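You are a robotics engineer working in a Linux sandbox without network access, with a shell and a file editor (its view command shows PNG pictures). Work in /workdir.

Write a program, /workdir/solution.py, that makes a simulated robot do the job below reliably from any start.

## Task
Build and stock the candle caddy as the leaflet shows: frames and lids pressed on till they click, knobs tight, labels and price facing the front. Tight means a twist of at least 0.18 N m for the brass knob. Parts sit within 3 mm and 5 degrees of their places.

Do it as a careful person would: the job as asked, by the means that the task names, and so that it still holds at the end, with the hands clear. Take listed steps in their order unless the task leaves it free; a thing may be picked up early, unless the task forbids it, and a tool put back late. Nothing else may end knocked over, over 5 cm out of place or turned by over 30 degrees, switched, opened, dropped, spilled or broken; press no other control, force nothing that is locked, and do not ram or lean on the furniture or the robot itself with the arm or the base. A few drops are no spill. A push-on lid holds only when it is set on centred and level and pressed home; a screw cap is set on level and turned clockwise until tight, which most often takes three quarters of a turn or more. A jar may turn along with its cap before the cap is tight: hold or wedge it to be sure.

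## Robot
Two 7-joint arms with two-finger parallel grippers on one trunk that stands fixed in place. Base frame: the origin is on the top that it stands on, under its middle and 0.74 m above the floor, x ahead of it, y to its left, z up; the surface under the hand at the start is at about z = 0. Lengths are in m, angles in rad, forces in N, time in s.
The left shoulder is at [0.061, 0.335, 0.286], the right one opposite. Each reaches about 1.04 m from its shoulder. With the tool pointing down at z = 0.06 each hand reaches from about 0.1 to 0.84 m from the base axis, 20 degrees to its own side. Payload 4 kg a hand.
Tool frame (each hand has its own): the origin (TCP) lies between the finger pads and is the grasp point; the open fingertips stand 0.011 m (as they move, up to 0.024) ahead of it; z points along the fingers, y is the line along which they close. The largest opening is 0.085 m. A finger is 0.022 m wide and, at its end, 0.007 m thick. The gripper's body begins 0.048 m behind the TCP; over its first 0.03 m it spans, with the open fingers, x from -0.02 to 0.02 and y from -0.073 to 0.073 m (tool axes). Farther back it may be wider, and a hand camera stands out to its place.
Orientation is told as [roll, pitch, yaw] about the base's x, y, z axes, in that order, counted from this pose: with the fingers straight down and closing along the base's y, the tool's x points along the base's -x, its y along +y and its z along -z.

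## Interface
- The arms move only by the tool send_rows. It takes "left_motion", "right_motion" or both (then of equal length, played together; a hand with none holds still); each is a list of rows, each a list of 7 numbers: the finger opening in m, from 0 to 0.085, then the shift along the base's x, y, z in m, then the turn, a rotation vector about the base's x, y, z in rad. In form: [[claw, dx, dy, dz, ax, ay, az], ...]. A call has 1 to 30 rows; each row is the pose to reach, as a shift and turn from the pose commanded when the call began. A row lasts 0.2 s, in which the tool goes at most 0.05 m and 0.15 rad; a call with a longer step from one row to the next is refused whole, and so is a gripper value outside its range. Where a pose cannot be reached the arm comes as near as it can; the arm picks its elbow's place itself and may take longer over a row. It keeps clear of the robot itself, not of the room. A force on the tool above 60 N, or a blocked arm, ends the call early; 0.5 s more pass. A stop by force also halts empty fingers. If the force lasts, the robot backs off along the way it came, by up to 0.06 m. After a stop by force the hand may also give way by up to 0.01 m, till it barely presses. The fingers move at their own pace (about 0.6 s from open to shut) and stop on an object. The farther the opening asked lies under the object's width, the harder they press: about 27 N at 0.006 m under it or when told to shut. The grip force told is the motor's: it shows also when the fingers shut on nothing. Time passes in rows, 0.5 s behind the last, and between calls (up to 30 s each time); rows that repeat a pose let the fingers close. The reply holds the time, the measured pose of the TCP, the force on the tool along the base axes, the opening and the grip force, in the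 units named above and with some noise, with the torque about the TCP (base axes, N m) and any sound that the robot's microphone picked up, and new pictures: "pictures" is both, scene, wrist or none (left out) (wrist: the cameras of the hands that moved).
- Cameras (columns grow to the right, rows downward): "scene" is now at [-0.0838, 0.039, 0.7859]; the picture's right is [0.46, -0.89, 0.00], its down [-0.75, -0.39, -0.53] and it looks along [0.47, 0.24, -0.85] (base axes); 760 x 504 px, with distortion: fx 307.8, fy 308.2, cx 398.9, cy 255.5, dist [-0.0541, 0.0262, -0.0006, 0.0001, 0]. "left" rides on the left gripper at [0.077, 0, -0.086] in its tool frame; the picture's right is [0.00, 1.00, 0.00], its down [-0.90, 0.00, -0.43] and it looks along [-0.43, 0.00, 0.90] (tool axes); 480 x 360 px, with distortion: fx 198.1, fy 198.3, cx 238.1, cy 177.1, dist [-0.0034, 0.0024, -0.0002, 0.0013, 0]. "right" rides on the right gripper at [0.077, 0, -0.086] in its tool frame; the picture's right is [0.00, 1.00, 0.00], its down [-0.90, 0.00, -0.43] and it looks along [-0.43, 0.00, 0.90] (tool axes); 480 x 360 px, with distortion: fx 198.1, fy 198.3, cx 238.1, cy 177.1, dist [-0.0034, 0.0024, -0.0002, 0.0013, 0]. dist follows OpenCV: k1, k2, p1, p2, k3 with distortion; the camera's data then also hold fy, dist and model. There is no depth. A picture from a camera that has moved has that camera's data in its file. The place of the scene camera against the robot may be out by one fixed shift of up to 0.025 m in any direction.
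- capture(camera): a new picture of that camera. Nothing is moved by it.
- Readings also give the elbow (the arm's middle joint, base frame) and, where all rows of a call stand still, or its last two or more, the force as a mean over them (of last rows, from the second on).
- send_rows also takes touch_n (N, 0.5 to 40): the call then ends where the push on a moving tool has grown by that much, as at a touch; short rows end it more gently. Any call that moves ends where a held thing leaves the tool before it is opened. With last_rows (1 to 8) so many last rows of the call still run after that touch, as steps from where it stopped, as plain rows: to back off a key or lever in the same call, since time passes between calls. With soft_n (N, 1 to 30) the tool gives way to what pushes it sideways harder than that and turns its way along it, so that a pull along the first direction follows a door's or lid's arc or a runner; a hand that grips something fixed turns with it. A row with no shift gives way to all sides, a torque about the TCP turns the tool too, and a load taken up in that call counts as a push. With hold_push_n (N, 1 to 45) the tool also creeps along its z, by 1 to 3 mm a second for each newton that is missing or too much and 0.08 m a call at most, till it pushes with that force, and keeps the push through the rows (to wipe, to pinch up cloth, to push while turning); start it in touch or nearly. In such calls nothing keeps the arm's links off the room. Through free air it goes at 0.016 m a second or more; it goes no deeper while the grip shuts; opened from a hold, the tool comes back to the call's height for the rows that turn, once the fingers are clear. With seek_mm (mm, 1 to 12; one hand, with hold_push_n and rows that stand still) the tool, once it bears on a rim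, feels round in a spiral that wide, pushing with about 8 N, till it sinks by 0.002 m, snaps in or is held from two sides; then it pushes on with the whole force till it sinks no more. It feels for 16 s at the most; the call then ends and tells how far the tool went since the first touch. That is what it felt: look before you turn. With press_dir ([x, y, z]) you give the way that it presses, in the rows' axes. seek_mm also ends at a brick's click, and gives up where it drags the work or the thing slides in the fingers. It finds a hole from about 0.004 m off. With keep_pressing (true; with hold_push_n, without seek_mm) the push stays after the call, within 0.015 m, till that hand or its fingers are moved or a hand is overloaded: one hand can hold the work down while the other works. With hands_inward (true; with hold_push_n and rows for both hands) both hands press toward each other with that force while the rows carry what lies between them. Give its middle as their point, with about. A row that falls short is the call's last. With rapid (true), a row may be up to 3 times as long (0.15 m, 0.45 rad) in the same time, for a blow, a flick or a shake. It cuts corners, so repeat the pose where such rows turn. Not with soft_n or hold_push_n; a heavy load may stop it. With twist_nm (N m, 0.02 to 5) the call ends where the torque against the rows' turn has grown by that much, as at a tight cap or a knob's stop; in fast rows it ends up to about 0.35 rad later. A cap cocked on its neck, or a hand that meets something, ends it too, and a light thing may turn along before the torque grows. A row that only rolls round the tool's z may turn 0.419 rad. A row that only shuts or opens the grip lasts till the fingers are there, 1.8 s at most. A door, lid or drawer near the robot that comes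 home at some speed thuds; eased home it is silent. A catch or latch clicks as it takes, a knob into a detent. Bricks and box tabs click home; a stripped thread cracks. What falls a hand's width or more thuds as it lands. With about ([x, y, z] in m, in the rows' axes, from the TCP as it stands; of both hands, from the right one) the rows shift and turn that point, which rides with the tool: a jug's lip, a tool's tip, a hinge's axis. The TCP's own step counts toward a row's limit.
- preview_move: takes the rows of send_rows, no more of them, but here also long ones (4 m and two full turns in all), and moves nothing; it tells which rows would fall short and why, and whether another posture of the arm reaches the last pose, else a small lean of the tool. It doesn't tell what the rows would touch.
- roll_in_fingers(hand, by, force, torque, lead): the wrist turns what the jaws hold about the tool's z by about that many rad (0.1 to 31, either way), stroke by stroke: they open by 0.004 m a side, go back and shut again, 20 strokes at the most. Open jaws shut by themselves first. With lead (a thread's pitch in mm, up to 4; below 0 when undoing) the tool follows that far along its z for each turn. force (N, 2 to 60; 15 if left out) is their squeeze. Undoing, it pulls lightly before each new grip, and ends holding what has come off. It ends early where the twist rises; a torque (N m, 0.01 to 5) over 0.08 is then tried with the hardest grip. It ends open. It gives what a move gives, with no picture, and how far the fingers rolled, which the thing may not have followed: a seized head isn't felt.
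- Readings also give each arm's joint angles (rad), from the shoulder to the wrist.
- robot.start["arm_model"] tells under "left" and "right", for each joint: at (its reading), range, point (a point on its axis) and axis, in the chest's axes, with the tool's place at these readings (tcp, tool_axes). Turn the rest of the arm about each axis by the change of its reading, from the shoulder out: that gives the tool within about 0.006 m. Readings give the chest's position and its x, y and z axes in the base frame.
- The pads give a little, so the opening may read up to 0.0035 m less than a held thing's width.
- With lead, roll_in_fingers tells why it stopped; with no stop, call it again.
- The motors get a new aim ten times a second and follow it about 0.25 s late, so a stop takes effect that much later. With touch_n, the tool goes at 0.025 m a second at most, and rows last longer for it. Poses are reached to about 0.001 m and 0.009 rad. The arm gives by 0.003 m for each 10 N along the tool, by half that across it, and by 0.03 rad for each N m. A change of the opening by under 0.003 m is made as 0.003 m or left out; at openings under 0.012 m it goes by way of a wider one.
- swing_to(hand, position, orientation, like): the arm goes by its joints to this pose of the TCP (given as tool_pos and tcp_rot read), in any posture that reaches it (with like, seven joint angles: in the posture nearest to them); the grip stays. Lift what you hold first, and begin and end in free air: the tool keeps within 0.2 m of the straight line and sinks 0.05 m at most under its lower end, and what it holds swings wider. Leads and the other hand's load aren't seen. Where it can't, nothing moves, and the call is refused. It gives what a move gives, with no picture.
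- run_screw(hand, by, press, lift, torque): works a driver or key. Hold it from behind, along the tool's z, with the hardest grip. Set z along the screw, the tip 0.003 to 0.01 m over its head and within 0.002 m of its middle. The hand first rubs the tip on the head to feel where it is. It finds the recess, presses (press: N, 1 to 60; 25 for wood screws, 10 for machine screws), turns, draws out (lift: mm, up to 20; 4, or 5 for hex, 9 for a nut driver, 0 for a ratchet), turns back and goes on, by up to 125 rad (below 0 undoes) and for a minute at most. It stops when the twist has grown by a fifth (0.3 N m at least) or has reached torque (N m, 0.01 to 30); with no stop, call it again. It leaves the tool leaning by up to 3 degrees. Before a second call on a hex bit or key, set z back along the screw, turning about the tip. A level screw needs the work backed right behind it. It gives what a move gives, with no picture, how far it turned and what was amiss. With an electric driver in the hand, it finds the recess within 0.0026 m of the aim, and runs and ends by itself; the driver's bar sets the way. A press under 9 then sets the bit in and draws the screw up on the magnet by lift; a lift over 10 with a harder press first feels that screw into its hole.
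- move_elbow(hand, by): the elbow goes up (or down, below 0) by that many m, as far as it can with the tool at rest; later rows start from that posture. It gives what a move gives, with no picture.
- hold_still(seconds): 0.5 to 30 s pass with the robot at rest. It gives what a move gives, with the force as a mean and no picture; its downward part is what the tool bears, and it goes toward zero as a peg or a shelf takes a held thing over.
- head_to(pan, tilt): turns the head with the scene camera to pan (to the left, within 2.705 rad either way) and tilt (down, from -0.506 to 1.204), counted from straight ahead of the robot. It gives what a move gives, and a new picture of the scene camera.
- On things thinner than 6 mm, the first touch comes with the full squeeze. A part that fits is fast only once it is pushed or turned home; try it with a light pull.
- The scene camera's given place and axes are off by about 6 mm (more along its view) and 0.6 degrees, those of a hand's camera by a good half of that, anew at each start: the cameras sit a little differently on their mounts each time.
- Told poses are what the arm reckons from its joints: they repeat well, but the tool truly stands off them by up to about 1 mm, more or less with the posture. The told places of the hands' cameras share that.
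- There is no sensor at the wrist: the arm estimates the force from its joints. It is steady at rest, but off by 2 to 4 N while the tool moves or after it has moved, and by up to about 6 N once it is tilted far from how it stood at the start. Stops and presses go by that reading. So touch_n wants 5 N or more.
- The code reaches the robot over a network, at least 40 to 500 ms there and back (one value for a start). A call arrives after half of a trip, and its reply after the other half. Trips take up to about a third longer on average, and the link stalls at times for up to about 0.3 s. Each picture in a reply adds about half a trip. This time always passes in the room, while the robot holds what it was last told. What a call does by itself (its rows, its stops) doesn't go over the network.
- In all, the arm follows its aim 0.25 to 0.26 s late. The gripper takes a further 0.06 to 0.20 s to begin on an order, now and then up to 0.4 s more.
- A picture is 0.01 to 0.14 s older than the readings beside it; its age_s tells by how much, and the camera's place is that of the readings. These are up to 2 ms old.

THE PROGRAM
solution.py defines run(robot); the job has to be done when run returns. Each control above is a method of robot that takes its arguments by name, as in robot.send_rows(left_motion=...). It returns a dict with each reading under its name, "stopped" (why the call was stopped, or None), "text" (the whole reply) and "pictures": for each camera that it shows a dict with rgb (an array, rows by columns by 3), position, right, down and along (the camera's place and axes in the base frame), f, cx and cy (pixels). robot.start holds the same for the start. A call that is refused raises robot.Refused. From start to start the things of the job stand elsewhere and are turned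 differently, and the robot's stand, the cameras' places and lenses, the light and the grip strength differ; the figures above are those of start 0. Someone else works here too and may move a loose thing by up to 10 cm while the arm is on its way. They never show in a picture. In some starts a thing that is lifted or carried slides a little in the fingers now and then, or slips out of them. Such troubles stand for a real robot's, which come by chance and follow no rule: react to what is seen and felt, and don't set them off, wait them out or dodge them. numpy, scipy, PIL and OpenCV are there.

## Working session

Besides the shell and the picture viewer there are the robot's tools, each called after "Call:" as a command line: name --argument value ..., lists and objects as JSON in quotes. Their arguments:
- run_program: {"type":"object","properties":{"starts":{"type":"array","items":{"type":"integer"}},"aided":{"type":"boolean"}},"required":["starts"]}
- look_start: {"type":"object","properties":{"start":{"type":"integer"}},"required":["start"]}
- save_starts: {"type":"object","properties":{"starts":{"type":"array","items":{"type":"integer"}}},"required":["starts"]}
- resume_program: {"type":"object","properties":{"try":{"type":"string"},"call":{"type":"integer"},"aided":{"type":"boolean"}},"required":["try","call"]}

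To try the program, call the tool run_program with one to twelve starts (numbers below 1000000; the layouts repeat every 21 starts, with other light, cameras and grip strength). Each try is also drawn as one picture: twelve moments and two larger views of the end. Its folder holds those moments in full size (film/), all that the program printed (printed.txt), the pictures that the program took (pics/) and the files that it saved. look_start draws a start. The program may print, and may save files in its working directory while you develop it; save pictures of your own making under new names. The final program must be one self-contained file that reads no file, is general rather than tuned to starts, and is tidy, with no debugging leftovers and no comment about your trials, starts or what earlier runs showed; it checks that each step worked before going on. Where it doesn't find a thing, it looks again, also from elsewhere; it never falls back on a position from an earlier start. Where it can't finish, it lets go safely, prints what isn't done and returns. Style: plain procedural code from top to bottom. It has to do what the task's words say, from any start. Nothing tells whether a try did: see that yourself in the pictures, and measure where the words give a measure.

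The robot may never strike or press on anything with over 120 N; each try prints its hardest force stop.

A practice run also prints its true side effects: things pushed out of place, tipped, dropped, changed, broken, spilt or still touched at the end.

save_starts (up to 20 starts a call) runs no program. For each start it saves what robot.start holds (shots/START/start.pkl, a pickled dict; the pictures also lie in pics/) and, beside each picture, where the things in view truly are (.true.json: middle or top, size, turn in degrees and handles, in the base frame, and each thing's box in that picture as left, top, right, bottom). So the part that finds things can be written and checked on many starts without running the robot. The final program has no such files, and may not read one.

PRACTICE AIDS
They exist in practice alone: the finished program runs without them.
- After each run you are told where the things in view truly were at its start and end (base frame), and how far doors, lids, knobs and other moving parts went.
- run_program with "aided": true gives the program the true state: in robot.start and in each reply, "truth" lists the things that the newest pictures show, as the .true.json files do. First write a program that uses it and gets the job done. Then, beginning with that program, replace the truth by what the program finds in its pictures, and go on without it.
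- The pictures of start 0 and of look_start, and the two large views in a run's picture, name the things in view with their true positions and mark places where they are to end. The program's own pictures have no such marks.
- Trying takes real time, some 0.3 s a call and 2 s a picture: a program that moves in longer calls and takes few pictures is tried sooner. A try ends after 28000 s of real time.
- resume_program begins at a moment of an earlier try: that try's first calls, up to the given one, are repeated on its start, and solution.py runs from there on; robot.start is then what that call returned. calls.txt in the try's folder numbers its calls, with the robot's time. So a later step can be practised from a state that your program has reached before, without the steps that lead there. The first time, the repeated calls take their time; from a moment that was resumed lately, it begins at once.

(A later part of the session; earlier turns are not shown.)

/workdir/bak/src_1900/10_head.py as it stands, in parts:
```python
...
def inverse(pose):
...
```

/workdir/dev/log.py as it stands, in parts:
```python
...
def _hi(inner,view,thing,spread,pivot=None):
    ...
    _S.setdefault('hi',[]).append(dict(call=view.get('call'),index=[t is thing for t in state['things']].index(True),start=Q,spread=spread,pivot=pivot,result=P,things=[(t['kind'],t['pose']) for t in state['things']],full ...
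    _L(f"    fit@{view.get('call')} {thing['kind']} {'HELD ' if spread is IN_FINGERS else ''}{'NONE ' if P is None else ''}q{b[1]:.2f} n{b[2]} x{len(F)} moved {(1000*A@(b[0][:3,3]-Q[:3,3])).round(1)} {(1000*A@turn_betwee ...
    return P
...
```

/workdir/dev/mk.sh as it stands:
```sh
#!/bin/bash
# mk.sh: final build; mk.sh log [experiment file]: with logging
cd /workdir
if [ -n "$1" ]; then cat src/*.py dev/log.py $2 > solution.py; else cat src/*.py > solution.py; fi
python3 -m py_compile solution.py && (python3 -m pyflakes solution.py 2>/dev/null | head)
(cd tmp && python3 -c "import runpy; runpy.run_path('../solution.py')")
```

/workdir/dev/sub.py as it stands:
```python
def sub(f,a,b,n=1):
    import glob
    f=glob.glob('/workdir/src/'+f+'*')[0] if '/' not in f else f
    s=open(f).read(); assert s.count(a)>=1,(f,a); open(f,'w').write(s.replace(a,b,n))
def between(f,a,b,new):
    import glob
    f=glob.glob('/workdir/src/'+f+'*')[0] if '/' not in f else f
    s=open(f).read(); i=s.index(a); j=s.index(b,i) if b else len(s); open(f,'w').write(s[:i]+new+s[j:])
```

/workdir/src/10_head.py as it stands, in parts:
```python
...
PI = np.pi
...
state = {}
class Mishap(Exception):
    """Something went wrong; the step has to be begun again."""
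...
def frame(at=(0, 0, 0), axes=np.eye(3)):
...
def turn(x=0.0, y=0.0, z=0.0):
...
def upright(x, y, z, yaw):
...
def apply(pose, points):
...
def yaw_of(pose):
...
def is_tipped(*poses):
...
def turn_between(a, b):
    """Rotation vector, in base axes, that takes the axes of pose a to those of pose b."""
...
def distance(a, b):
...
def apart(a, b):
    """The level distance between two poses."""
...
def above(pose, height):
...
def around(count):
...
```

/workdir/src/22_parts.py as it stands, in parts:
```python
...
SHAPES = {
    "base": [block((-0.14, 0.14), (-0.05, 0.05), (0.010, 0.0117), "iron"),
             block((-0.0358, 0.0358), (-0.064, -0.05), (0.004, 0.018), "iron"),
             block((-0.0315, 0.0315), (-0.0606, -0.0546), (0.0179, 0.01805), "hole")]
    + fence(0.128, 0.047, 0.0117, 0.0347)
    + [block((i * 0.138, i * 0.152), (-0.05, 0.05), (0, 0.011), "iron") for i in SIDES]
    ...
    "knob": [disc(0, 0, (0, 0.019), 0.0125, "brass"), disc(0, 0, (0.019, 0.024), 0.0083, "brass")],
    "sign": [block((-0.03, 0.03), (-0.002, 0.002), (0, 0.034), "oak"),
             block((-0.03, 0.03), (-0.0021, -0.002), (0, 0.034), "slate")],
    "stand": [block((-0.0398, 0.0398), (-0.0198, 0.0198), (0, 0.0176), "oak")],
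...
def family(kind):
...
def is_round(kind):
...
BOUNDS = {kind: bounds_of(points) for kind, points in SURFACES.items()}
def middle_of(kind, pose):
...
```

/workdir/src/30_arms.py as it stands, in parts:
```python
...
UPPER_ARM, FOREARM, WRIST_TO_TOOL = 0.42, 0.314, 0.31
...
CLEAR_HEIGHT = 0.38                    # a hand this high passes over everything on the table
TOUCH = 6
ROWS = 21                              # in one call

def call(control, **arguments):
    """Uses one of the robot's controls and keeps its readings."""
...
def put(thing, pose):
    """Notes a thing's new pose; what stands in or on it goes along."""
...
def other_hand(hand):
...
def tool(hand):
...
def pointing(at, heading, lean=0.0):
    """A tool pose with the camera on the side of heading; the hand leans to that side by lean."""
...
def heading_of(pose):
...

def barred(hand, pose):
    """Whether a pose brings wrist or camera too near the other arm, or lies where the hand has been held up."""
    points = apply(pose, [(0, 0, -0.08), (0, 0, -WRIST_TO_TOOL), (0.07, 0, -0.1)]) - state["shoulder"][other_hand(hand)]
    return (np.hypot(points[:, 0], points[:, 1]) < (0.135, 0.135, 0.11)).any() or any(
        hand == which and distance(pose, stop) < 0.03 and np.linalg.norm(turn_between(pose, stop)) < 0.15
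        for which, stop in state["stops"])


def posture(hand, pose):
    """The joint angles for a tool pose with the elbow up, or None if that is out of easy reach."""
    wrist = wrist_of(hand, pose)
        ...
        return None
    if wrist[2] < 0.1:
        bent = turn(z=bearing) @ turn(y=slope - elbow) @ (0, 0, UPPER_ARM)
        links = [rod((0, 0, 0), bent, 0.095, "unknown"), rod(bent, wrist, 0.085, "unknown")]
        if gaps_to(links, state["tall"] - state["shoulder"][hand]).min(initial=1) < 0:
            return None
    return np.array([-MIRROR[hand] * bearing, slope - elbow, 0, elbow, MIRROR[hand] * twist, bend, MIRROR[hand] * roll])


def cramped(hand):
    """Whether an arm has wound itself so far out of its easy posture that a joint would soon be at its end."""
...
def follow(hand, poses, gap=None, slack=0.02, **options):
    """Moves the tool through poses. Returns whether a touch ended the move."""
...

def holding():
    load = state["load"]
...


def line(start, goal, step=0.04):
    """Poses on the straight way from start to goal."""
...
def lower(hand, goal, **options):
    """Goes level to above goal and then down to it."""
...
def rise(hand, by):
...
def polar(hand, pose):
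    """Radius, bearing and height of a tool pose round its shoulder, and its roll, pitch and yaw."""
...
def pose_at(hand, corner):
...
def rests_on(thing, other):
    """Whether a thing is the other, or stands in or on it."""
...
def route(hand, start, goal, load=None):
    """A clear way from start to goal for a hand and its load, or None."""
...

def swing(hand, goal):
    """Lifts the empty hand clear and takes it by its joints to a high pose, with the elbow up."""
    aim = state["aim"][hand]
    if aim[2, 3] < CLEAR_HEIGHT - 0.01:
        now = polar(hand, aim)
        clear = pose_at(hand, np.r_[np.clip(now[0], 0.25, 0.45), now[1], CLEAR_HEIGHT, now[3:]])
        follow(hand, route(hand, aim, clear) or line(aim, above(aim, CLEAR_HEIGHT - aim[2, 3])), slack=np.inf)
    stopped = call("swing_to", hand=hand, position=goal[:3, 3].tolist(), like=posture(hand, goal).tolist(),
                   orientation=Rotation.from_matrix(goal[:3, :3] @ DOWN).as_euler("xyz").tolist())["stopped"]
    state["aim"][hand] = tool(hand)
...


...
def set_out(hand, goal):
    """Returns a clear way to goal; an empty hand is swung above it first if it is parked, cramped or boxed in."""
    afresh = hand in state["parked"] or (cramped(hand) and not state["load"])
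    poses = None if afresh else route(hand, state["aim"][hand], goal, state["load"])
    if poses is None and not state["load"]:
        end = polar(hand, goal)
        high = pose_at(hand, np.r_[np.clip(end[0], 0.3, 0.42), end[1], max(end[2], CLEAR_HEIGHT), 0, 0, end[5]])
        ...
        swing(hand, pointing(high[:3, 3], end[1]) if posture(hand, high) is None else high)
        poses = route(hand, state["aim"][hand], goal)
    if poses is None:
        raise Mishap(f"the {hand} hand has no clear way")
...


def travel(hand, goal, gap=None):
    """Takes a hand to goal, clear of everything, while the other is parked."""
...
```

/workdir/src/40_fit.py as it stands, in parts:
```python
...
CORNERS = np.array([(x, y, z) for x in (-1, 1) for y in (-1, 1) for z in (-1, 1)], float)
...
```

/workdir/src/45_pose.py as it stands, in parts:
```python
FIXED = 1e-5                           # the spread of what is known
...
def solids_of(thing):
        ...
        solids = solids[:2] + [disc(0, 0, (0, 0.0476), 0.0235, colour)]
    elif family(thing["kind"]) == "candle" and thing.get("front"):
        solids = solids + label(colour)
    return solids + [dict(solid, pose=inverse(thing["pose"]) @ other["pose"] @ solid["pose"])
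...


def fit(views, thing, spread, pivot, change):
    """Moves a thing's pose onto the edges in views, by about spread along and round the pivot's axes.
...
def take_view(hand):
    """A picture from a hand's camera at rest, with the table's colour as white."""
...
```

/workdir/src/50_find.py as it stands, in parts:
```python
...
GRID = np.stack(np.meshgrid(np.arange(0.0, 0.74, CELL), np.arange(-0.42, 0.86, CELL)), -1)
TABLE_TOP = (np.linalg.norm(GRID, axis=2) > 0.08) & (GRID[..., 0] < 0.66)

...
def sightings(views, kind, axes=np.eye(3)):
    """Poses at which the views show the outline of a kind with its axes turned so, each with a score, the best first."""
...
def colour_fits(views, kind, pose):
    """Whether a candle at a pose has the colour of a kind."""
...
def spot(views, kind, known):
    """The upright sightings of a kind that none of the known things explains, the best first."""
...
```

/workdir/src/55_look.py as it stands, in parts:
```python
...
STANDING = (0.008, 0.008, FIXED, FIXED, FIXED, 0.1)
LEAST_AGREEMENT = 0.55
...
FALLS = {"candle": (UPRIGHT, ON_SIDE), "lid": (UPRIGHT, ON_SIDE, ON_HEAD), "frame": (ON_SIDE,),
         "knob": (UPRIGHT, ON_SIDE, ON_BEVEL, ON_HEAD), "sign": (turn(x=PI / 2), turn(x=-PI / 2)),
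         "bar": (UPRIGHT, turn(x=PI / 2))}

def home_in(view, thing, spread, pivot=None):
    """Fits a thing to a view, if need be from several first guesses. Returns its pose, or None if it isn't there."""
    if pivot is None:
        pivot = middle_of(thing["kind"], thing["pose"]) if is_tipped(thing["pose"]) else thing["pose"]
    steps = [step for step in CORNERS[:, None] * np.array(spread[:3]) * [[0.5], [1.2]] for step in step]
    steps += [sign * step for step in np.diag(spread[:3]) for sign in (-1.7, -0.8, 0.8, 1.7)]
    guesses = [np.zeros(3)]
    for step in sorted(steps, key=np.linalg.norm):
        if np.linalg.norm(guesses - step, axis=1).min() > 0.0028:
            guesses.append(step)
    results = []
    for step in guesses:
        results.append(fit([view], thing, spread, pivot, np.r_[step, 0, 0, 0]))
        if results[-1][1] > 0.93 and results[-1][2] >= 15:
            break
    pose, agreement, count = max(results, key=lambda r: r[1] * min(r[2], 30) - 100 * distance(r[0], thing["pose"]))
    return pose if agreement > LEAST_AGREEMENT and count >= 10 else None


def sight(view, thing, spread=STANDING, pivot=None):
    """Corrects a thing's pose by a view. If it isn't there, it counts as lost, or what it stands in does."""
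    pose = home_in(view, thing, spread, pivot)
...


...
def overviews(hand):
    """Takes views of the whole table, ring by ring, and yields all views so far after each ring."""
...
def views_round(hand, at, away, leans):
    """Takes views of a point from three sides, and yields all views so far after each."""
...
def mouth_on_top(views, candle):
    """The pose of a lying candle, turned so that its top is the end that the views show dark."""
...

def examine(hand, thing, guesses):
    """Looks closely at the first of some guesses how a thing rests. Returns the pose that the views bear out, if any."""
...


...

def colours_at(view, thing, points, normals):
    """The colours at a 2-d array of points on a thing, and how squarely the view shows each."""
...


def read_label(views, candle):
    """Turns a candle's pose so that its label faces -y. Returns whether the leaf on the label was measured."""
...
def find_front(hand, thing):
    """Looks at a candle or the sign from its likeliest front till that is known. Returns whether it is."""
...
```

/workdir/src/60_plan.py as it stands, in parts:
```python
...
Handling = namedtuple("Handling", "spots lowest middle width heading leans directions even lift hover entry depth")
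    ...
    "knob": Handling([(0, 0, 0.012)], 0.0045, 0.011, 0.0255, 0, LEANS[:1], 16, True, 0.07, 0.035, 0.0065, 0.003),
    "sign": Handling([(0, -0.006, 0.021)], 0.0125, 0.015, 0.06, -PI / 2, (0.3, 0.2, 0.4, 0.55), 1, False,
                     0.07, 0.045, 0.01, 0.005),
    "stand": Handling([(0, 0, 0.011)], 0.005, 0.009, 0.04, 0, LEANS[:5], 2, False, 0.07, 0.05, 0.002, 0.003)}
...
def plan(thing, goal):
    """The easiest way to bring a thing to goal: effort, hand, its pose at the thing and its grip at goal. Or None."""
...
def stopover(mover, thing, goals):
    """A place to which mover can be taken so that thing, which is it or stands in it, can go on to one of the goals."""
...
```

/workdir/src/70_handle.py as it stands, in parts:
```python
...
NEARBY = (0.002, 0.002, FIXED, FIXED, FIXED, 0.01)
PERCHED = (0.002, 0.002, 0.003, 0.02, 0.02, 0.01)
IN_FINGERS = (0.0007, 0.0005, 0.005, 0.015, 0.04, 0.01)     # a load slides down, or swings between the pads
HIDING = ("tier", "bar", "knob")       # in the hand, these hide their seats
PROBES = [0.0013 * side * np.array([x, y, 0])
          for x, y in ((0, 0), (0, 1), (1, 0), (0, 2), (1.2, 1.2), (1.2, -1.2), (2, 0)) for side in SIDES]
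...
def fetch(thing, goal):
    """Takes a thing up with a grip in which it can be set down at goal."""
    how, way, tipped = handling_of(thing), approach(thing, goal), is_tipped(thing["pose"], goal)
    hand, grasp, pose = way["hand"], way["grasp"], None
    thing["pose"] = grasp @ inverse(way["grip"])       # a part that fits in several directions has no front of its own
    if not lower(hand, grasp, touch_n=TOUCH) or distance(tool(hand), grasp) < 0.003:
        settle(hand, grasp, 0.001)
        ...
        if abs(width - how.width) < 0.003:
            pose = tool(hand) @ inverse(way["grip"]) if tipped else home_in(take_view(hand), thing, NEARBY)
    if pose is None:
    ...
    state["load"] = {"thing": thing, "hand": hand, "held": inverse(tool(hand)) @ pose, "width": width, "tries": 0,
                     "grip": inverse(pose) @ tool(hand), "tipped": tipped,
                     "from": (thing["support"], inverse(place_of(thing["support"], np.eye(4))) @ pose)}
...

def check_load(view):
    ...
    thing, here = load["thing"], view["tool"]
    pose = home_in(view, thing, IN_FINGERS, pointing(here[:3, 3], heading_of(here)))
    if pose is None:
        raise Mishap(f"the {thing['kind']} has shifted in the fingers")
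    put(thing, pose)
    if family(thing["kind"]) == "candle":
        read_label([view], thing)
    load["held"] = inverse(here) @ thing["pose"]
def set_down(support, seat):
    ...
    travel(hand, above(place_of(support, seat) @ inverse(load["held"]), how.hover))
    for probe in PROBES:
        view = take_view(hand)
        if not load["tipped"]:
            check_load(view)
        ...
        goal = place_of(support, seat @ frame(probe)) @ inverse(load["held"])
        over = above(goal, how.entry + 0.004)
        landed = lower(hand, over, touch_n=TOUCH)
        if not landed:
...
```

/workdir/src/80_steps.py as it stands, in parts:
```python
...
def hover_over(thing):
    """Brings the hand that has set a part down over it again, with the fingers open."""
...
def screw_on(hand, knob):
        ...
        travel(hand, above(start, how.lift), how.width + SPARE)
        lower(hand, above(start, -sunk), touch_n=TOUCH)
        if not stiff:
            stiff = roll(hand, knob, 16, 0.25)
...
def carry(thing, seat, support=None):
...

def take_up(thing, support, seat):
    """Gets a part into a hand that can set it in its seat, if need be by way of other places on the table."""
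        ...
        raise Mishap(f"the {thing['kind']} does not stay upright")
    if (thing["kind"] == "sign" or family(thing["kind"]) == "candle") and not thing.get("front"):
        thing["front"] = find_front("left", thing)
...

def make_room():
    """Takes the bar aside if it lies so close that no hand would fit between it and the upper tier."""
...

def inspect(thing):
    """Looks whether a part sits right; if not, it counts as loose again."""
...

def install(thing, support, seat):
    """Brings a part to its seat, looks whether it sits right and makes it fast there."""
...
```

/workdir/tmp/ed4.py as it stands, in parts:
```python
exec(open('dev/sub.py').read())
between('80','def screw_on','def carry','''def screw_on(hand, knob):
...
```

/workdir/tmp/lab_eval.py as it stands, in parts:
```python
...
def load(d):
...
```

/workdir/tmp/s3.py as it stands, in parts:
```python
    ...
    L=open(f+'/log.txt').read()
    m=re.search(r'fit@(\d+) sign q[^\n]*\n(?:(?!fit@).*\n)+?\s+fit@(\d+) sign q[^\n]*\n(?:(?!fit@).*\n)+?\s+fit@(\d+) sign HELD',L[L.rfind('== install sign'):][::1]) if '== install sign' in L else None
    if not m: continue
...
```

```bash
cd /workdir && python3 - <<'EOF'
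s=open('tmp/s3.py').read()
i=s.index("    m=re.search"); j=s.index("    try:")
s=s[:i]+'''    if '== install sign' not in L: continue
    F=re.findall(r'fit@(\\d+) sign (HELD)?',L[L.rfind('== install sign'):]); k=[x[1] for x in F].index('HELD'); a,b,c=(int(x[0]) for x in F[k-2:k+1])
'''+s[j:]
open('tmp/s3.py','w').write(s)
EOF
python3 tmp/s3.py
```

```text
31 22 dz 2.6 q0.85 [ 2.8  2.4 -1.  -1.6 -0.6 -0.7] base [1.7 0.6] bz 0.9
31 23 dz 0.9 q0.92 [ 0.4  0.2 -0.9 -1.3 -0.7 -0.8] base [0.9 0.6] bz 0.6
31 28 dz 1.1 q0.89 [ 0.1  0.1 -2.  -2.1 -2.  -2. ] base [-0.3 -0.2] bz 0.3
31 31 dz 1.8 q0.87 [ 1.3  1.3 -1.9 -2.  -1.9 -1.9] base [0. 0.] bz 0.6
31 32 dz 0.6 q0.88 [-0.7 -0.5 -1.9 -1.9 -1.9 -1.9] base [-1.7 -1.8] bz 0.2
31 33 dz 0.3 q0.92 [1.6 1.6 1.1 1.1 1.1 1.2] base [-0.1 -0.6] bz 0.4
31 34 dz 1.7 q0.89 [ 1.6  1.7 -1.4 -1.3 -1.3 -1.3] base [ 0.4 -0.7] bz 1.1
31 37 dz 1.0 q0.91 [ 1.9  2.2 -0.   0.1  0.   0.2] base [ 0.3 -0.1] bz 0.6
31 38 dz 1.3 q0.90 [ 1.3  1.2 -1.  -1.2 -0.8 -0.9] base [-0.7 -0.7] bz 0.1
35 40 dz 0.8 q0.94 [ 0.4  0.4 -1.2 -1.3 -1.2 -1.2] base [-0.5 -0.5] bz -0.0
35 42 dz 1.7 q0.85 [ 1.5  1.3 -1.2 -1.5 -1.1 -1.1] base [-0. -1.] bz 1.1
35 44 dz 0.5 q0.95 [-0.  -0.2 -0.7 -0.9 -0.6 -0.6] base [-0.  -0.3] bz 0.6
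35 45 dz 0.5 q0.91 [-0.7 -0.8 -1.6 -1.7 -1.6 -1.6] base [-0.6 -0.6] bz -0.2
35 46 dz 2.5 q0.87 [ 3.1  3.  -1.3 -1.4 -1.3 -1.4] base [0.6 0.7] bz -0.2
35 51 dz 1.0 q0.92 [2.  2.  0.1 0.1 0.1 0.1] base [-0.3 -0.4] bz 0.6
35 52 dz 2.0 q0.89 [ 2.4  2.5 -1.3 -1.4 -1.2 -1.2] base [ 0.3 -0.7] bz 0.6
35 56 dz 1.6 q0.92 [ 1.6  1.  -0.7 -1.4 -0.3 -0.4] base [ 0.1 -0.2] bz 0.6
35 57 dz 1.8 q0.85 [ 0.6  0.8 -2.6 -2.6 -2.6 -2.6] base [-0.9 -0.9] bz -0.0
0 rel fixed 1.24 0.82 rel free 1.57 0.94
1 rel fixed 1.17 0.89 rel free 1.51 0.98
2 rel fixed -1.05 0.95 rel free -0.71 0.93
3 rel fixed -1.19 1.05 rel free -0.86 1.0
4 rel fixed -0.94 0.93 rel free -0.61 0.93
5 rel fixed -0.96 0.95 rel free -0.62 0.95
```

```bash
cd /workdir && cat > tmp/e.py <<'EOF'
exec(open('dev/sub.py').read())
# A wall
sub('30','''TOUCH = 6
''','''WALL = -0.37                           # hands and elbows stay to the left of this
TOUCH = 6
''')
between('30','def barred','def posture','''def barred(hand, pose):
    """Whether a pose brings the hand too near the wall or the other arm, or lies where it has been held up."""
    points = apply(pose, [(0, 0, -0.08), (0, 0, -WRIST_TO_TOOL), (0.07, 0, -0.1)])
    room = np.linalg.norm((points - state["shoulder"][other_hand(hand)])[:, :2], axis=1)
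    return points[:, 1].min() < WALL or (room < (0.135, 0.135, 0.11)).any() or any(
        hand == which and distance(pose, stop) < 0.03 and np.linalg.norm(turn_between(pose, stop)) < 0.15
        for which, stop in state["stops"])


''')
sub('30','''    if wrist[2] < 0.1:
        bent = turn(z=bearing) @ turn(y=slope - elbow) @ (0, 0, UPPER_ARM)
        links''','''    bent = turn(z=bearing) @ turn(y=slope - elbow) @ (0, 0, UPPER_ARM)
    if state["shoulder"][hand][1] + bent[1] < WALL:
        return None
    if wrist[2] < 0.1:
        links''')
# D swing with a load
sub('30','''an empty hand is swung above it first if it is parked, cramped or boxed in."""''','''the hand is swung above it first if it is parked, cramped or boxed in."""''')
sub('30','''    if poses is None and not state["load"]:
''','''    if poses is None and (cramped(hand) or not state["load"]):
''')
sub('30','''        poses = route(hand, state["aim"][hand], goal)
''','''        poses = route(hand, state["aim"][hand], goal, state["load"])
''')
between('30','def swing','    stopped = call("swing_to"','''def swing(hand, goal):
    """Lifts a hand clear and takes it by its joints to a high pose, with the elbow up."""
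    aim = state["aim"][hand]
    if aim[2, 3] < CLEAR_HEIGHT - 0.01:
        now = polar(hand, aim)
        clear = pose_at(hand, np.r_[np.clip(now[0], 0.25, 0.45), now[1], CLEAR_HEIGHT, now[3:]])
        straight_up = line(aim, above(aim, CLEAR_HEIGHT - aim[2, 3]))
        follow(hand, route(hand, aim, clear, load_of(hand)) or straight_up, slack=np.inf)
''')
sub('30','''def holding():''','''def load_of(hand):
    return state["load"] if state["load"] and state["load"]["hand"] == hand else None


def holding():''')
# B acceptance, rotation guesses
between('55','def home_in','def sight(','''def home_in(view, thing, spread, pivot=None):
    """Fits a thing to a view, if need be from several first guesses. Returns its pose, or None if it isn't there."""
    if pivot is None:
        pivot = middle_of(thing["kind"], thing["pose"]) if is_tipped(thing["pose"]) else thing["pose"]
    levers = np.r_[1, 1, 1, [np.linalg.norm(BOUNDS[thing["kind"]]["half"])] * 3]
    steps = [share * np.r_[corner, 0, 0, 0] * spread for corner in CORNERS for share in (0.5, 1.2)]
    steps += [share * step for step in np.diag(spread) for share in (-1.7, -0.8, 0.8, 1.7)]
    guesses = [np.zeros(6)]
    for step in sorted(steps, key=lambda step: np.linalg.norm(step * levers)):
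        if np.linalg.norm((guesses - step) * levers, axis=1).min() > 0.0028:
            guesses.append(step)
    results = []
    for guess in guesses:
        results.append(fit([view], thing, spread, pivot, guess))
        if results[-1][1] > 0.93 and results[-1][2] >= 15:
            break
    pose, agreement, count = max(results, key=lambda r: r[1] * min(r[2], 30) - 100 * distance(r[0], thing["pose"]))
    return pose if count >= 10 and agreement > (LEAST_AGREEMENT if count < 40 else 0.42) else None


''')
# C examine
between('55','def examine','def colours_at','''def likely_rests(views, thing):
    """The ways in which the views suggest that a part may rest on the table, the likeliest first."""
    kind = thing["kind"]
    known = [(SHAPES[other["kind"]], other["pose"]) for other in state["things"] if not rests_on(other, thing)]
    for view in views:
        view.setdefault("known", known)
    seen = [sighting for axes in FALLS[family(kind)] for sighting in sightings(views, kind, axes)[:3]]
    return [pose for score, pose in sorted(seen, key=lambda s: -s[0]) if score > 0.25 and colour_fits(views, kind, pose)]


def examine(hand, thing, guesses):
    """Looks closely at the first of some guesses how a part rests. Returns the pose that the views bear out, if any."""
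    kind, results = thing["kind"], []
    place, away = middle_of(kind, guesses[0]), max(0.22, 2.6 * np.linalg.norm(BOUNDS[kind]["half"]))
    views = max(views_round(hand, place[:3, 3], away, (0.3, 0)), key=len, default=[])
    if not views:
        return None
    for guess in (guess for guess in guesses + likely_rests(views, thing) if apart(middle_of(kind, guess), place) < 0.03):
        middle, was = middle_of(kind, guess), thing["pose"]
        for yaw in around(1 if abs(guess[2, 2]) > 0.95 else 12 if is_round(kind) else 2):
            thing["pose"] = middle @ frame(axes=turn(z=yaw)) @ inverse(middle) @ guess
            results += [fit(views, thing, (0.008, 0.008, FIXED, FIXED, FIXED, 0.2), middle, np.r_[step, 0, 0, 0, 0])
                        for step in 0.005 * np.array([(0, 0), (1, 0), (-1, 0), (0, 1), (0, -1)])]
        thing["pose"] = was
    pose, agreement, count = max(results, key=lambda result: result[1] ** 2 * result[2] ** 0.5)
    if family(kind) == "candle" and is_tipped(pose):       # gloss and shade blur its outline
        return mouth_on_top(views, dict(thing, pose=pose)) if agreement > 0.4 and count >= 50 else None
    return pose if agreement > 0.65 and count >= 25 else None


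def search(hand, thing):
    """Finds a thing again that has been moved or dropped: first from close by, then from all over the table."""
    kind, was, tried = thing["kind"], thing["pose"], []
    known = [other for other in state["things"] if not rests_on(other, thing)]
    for views in chain(views_round(hand, (*middle_of(kind, was)[:2, 3], 0), 0.42, (0, -0.3)), overviews(hand)):
        pose = home_in(views[-1], thing, STANDING)
        if family(kind) in FALLS:
            guesses, pose = [pose] * (pose is not None) + likely_rests(views, thing), None
            for first, guess in enumerate(guesses):
                if pose is None and all(apart(middle_of(kind, guess), other) > 0.02 for other in tried):
                    tried.append(middle_of(kind, guess))
                    pose = examine(hand, thing, guesses[first:])
        elif pose is None:
            places = [place @ frame(axes=turn(z=flip)) for place in spot(views, kind, known)[:1]
                      for flip in around(1 if kind == "base" else 2)]
            pose = min(places, key=lambda place: np.linalg.norm(turn_between(place, was)), default=None)
        if pose is not None:
            put(thing, pose)
            thing.update(lost=False, front=False, support=thing["support"] if distance(pose, was) < 0.005 else None)
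            return
    raise Mishap(f"the {kind} is nowhere to be seen")


''')
sub('50','''(GRID[..., 0] < 0.66)''','''(GRID[..., 0] < 0.66) & (GRID[..., 1] > WALL)''')
# E sign
sub('22','''(-0.002, 0.002), (0, 0.034), "oak"''','''(-0.002, 0.002), (0, 0.0346), "oak"''')
sub('22','''(-0.0021, -0.002), (0, 0.034), "slate"''','''(-0.0021, -0.002), (0, 0.0346), "slate"''')
sub('60','''"sign": Handling([(0, -0.006, 0.021)], 0.0125, 0.015, 0.06, -PI / 2, (0.3, 0.2, 0.4, 0.55), 1, False,
                     0.07, 0.045, 0.01, 0.005),''','''"sign": Handling([(0, y, 0.021) for y in (-0.006, -0.0085)], 0.0125, 0.015, 0.06, -PI / 2, (0.3, 0.2, 0.4, 0.55),
                     1, False, 0.07, 0.045, 0.01, 0.005),''')
sub('70','''PERCHED = (0.002, 0.002, 0.003, 0.02, 0.02, 0.01)
''','''PERCHED = (0.002, 0.002, 0.003, 0.02, 0.02, 0.01)
LEANING = (0.002, 0.0005, FIXED, 0.1, FIXED, 0.01)
''')
sub('70','''    hand, grasp, pose = way["hand"], way["grasp"], None
''','''    hand, grasp, pose = way["hand"], way["grasp"], None
    unseen = tipped or (thing["kind"] == "sign" and way["grip"][2, 2] > -0.94)     # too flat a view to measure it
''')
sub('70','''inverse(way["grip"]) if tipped else''','''inverse(way["grip"]) if unseen else''')
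sub('70','''"tipped": tipped,''','''"unseen": unseen,''')
sub('70','''if not load["tipped"]:''','''if not load["unseen"]:''')
sub('70','''    pose = home_in(view, thing, IN_FINGERS, pointing(here[:3, 3], heading_of(here)))
''','''    spread = np.array(IN_FINGERS) * ((0.4, 1, 1, 1, 0.25, 1) if thing["kind"] == "sign" else 1)     # only its top shows
    pose = home_in(view, thing, spread, pointing(here[:3, 3], heading_of(here)))
''')
sub('70','''    if family(thing["kind"]) == "candle":
        read_label([view], thing)''','''    if family(thing["kind"]) == "candle" and thing.get("front"):
        read_label([view], thing)''')
sub('70','''    for probe in PROBES:
''','''    for probe in PROBES[load["thing"].get("misplaced", 0):]:
''')
sub('70','''        over = above(goal, how.entry + 0.004)
''','''        if np.linalg.norm(turn_between(tool(hand), goal)) > 0.25:
            travel(hand, above(goal, how.hover))
        over = above(goal, how.entry + 0.004)
''')
# D front
between('80','    if (thing["kind"] == "sign" or family','def make_room','''    goal, mover = support["pose"] @ seat, thing
    if thing["support"] and thing["support"]["kind"] == "stand":
        mover = thing["support"]
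    if not front_known(thing) or plan(thing, goal) is None:
        if mover is not thing:
            mover.setdefault("home", mover["pose"])
        carry(mover, stopover(mover, thing, [goal]))
    if not front_known(thing):
        raise Mishap(f"the {thing['kind']}'s front is not to be seen")
    fetch(thing, goal)


''')
sub('80','''def take_up(''','''def front_known(thing):
    """Looks for a part's front if it has one. Returns whether there is no doubt left about it."""
    if not thing.get("front") and family(thing["kind"]) in ("candle", "sign"):
        thing["front"] = find_front("left", thing)
        return thing["front"]
    return True


def take_up(''')
# F bar, sign inspection
between('80','def inspect','def install','''def bar_on_studs(hand, bar):
    """The bar's pose as views from all round show it: down on both frames, or with one end caught on a stud."""
    views = max(views_round(hand, bar["pose"][:3, 3], 0.3, (0.3, 0)), key=len, default=[])
    results = [fit(views, bar, (0.002, 0.002, 0.01, 0.02, 0.08, 0.01), bar["pose"],
                   np.array([0, 0, 0.0138 * abs(side), 0, 0.095 * side, 0])) for side in (0, -1, 1)]
    pose, agreement, _ = max(results, key=lambda result: result[1])
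    return pose if agreement > LEAST_AGREEMENT else None


def inspect(thing):
    """Looks whether a part sits right; if not, it counts as loose again."""
    hand, kind, goal = thing["hand"], family(thing["kind"]), thing["support"]["pose"] @ thing["seat"]
    if kind == "bar":
        pose = bar_on_studs(hand, thing)
    else:
        hover_over(thing)
        view = take_view(hand)
        pose = home_in(view, thing, {"tier": PERCHED, "sign": LEANING}.get(kind, NEARBY))
    thing["placed"] = False
    if pose is None:
        thing["lost"] = True
        raise Mishap(f"the {thing['kind']} has not stayed in its place")
    put(thing, pose)
    if kind == "candle" and not (read_label([view], thing) or find_front(hand, thing)):
        raise Mishap("the candle's label is not to be seen")
    pose, askew = thing["pose"], {"candle": 0.2, "sign": 0.07}.get(kind, 0.05)     # a candle is trued by its lid
    if apart(pose, goal) > 0.0028 or distance(pose, goal) > 0.005 or np.linalg.norm(turn_between(pose, goal)) > askew:
        thing["misplaced"] = thing.get("misplaced", 0) + 1
        raise Mishap(f"the {thing['kind']} does not sit right")
    put(thing, upright(*pose[:2, 3], goal[2, 3], yaw_of(pose)))
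    thing["placed"] = True


''')
sub('80','''        lower(hand, above(start, -sunk), touch_n=TOUCH)
''','''        if lower(hand, above(start, -sunk), touch_n=TOUCH) and tool(hand)[2, 3] > start[2, 3] + 0.003:
            rise(hand, how.lift)
            state["base"]["lost"] = True
            raise Mishap("the knob is not where it was")
''')
EOF
python3 tmp/e.py && sed -i "s/'HELD ' if spread is IN_FINGERS/'HELD ' if spread[2]==0.005/" dev/log.py && dev/mk.sh log && cat dev/res.sh && sed -n 120,200p dev/log.py; ls dev; cat dev/resume*.py 2>/dev/null | head -60
```

```text
#!/bin/bash
# res.sh run:start:statecall[:resumecall[:upto[:lost]]] ... : build for resume_program (spec chosen by robot time)
cd /workdir
python3 - "$@" <<'P'
import sys,base64
S=[]
for spec in sys.argv[1:]:
    r,s,c,rc,up,lost=(spec.split(':')+['']*3)[:6]; rc=rc or c
    d=f'runs/{int(r):03d}_start{s}'
    t=[float(l.split()[1]) for l in open(d+'/calls.txt') if l.split()[0]==rc][0]
    S.append((t,int(rc),int(up) if up else None,bool(lost),base64.b64encode(open(f'{d}/states/{c}.pkl','rb').read())))
open('tmp/_res.py','w').write(f"\n_SPECS={S!r}\n"+open('dev/resume.py').read())
P
dev/mk.sh log tmp/_res.py
base.py
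c.sh
cam.py
eng.py
ex1.py
ex10.py
ex2.py
ex3.py
ex4.py
ex5.py
ex6.py
ex7.py
ex8.py
ex9.py
j.sh
kin.py
lg.sh
log.py
m.sh
mk.sh
mont.py
probes.py
res.sh
resume.py
sub.py
xp.py

def _experiment(robot):
    begin(robot)
    _,_S['calls'],UPTO,lost,blob=min(_SPECS,key=lambda s:abs(s[0]-robot.start['t']))
    st,used=_pickle.loads(__import__('base64').b64decode(blob)); state.update(st)
    if lost: state['aim']={h:tool(h) for h in HANDS}; state['gap']={h:float(reading(h,'finger_gap')) for h in HANDS}
    state.setdefault('stops',[]); state.setdefault('tall',np.zeros((0,3)))
    done=dict(zip(['base']+[s[0] for s in STEPS],used))
    try:
        for name, kind, support, at in STEPS[len(used)-1:UPTO]:
            if kind == "tier": persist(make_room)
            if lost:
                part=min((t for t in state['things'] if t['kind']==kind and not t.get('placed')),key=lambda t:apart(t['pose'],tool('left'))); part['lost']=True; lost=False
            else: part = easiest(kind, done[support]["pose"] @ frame(at), done.values())
            persist(install, part, done[support], frame(at))
            done[name] = part
        for thing in state["things"]:
            if "home" in thing:
                persist(carry, thing, thing["home"])
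        print("The caddy is built and stocked.")
    except Mishap as mishap:
        print(f"Stopped: {mishap}.")
    withdraw()
```

```bash
cd /workdir; ls; wc -l src/*; ls runs | tail -30; cat dev/mk.sh; cat dev/res.sh; cat tmp/plan_test.py | head -80
```

```text
__pycache__
bak
dev
pics
runs
shots
solution.py
src
start0
tmp
   92 src/10_head.py
   33 src/20_solids.py
  127 src/22_parts.py
  341 src/30_arms.py
  184 src/40_fit.py
   87 src/45_pose.py
  100 src/50_find.py
  269 src/55_look.py
  132 src/60_plan.py
  160 src/70_handle.py
  255 src/80_steps.py
   57 src/90_run.py
 1837 total
028_start10
029_start16
030_start17
031_start22
031_start23
031_start26
031_start27
031_start28
031_start31
031_start32
031_start33
031_start34
031_start36
031_start37
031_start38
032_start36
033_start27
034_start27
035_start40
035_start42
035_start43
035_start44
035_start45
035_start46
035_start47
035_start48
035_start51
035_start52
035_start56
035_start57
#!/bin/bash
# mk.sh: final build; mk.sh log [experiment file]: with logging
cd /workdir
if [ -n "$1" ]; then cat src/*.py dev/log.py $2 > solution.py; else cat src/*.py > solution.py; fi
python3 -m py_compile solution.py && (python3 -m pyflakes solution.py 2>/dev/null | head)
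(cd tmp && python3 -c "import runpy; runpy.run_path('../solution.py')")
#!/bin/bash
# res.sh run:start:statecall[:resumecall[:upto[:lost]]] ... : build for resume_program (spec chosen by robot time)
cd /workdir
python3 - "$@" <<'P'
import sys,base64
S=[]
for spec in sys.argv[1:]:
    r,s,c,rc,up,lost=(spec.split(':')+['']*3)[:6]; rc=rc or c
    d=f'runs/{int(r):03d}_start{s}'
    t=[float(l.split()[1]) for l in open(d+'/calls.txt') if l.split()[0]==rc][0]
    S.append((t,int(rc),int(up) if up else None,bool(lost),base64.b64encode(open(f'{d}/states/{c}.pkl','rb').read())))
open('tmp/_res.py','w').write(f"\n_SPECS={S!r}\n"+open('dev/resume.py').read())
P
dev/mk.sh log tmp/_res.py
exec(open('tmp/setup.py').read())
def fresh():
    points = obstacles(); state.update(stops=[], tall=points[(points[:, 2] > 0.2) & (points[:, 0] > 0.15)])
for s in map(int,sys.argv[1:]):
    T=setup(s)
    done={'base':[t for t in T if t['kind']=='base'][0]}; out=[]; t0=time.time()
    for name,kind,sup,at in STEPS:
        goal=done[sup]['pose']@frame(at); fresh()
        if kind=='tier':
            bar=[t for t in T if t['kind']=='bar'][0]
            if room_beside(bar['pose'])<0.108:
                try: put(bar,stopover(bar,bar,[state['base']['pose']@frame((0,0,0.2345))])); out.append('ROOM')
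                except Mishap: out.append('ROOMFAIL')
        try: part=easiest(kind,goal,done.values())
        except ValueError: out.append('missing'); continue
        w=plan(part,goal); o=family(kind)[:2]+':'
        if w is None:
            m=part['support'] if kind=='sign' else part
            try: put(m,stopover(m,part,goal[None])); w=plan(part,goal); o+=f'RELAY{m["pose"][:2,3].round(2)}'
            except Mishap as e: out.append(o+'FAIL'); put(part,goal); part['support']=done[sup]; done[name]=part; continue
        h=w['hand']; how=handling_of(part)
        o+=f"{h[0]}{w['effort']:.1f}"+(f"/{np.arccos(min(1,-w['grip'][2,2])):.1f}" if w['grip'][2,2]>-0.99 else '')
        state['parked']={HANDS[h=='left']}
        state['readings'][h+'_joint angles']=posture(h,goal@w['grip'])
        put(part,goal); part['support']=done[sup]; done[name]=part; out.append(o)
    print(s,f'{time.time()-t0:.0f}s',' '.join(out),flush=True)
```

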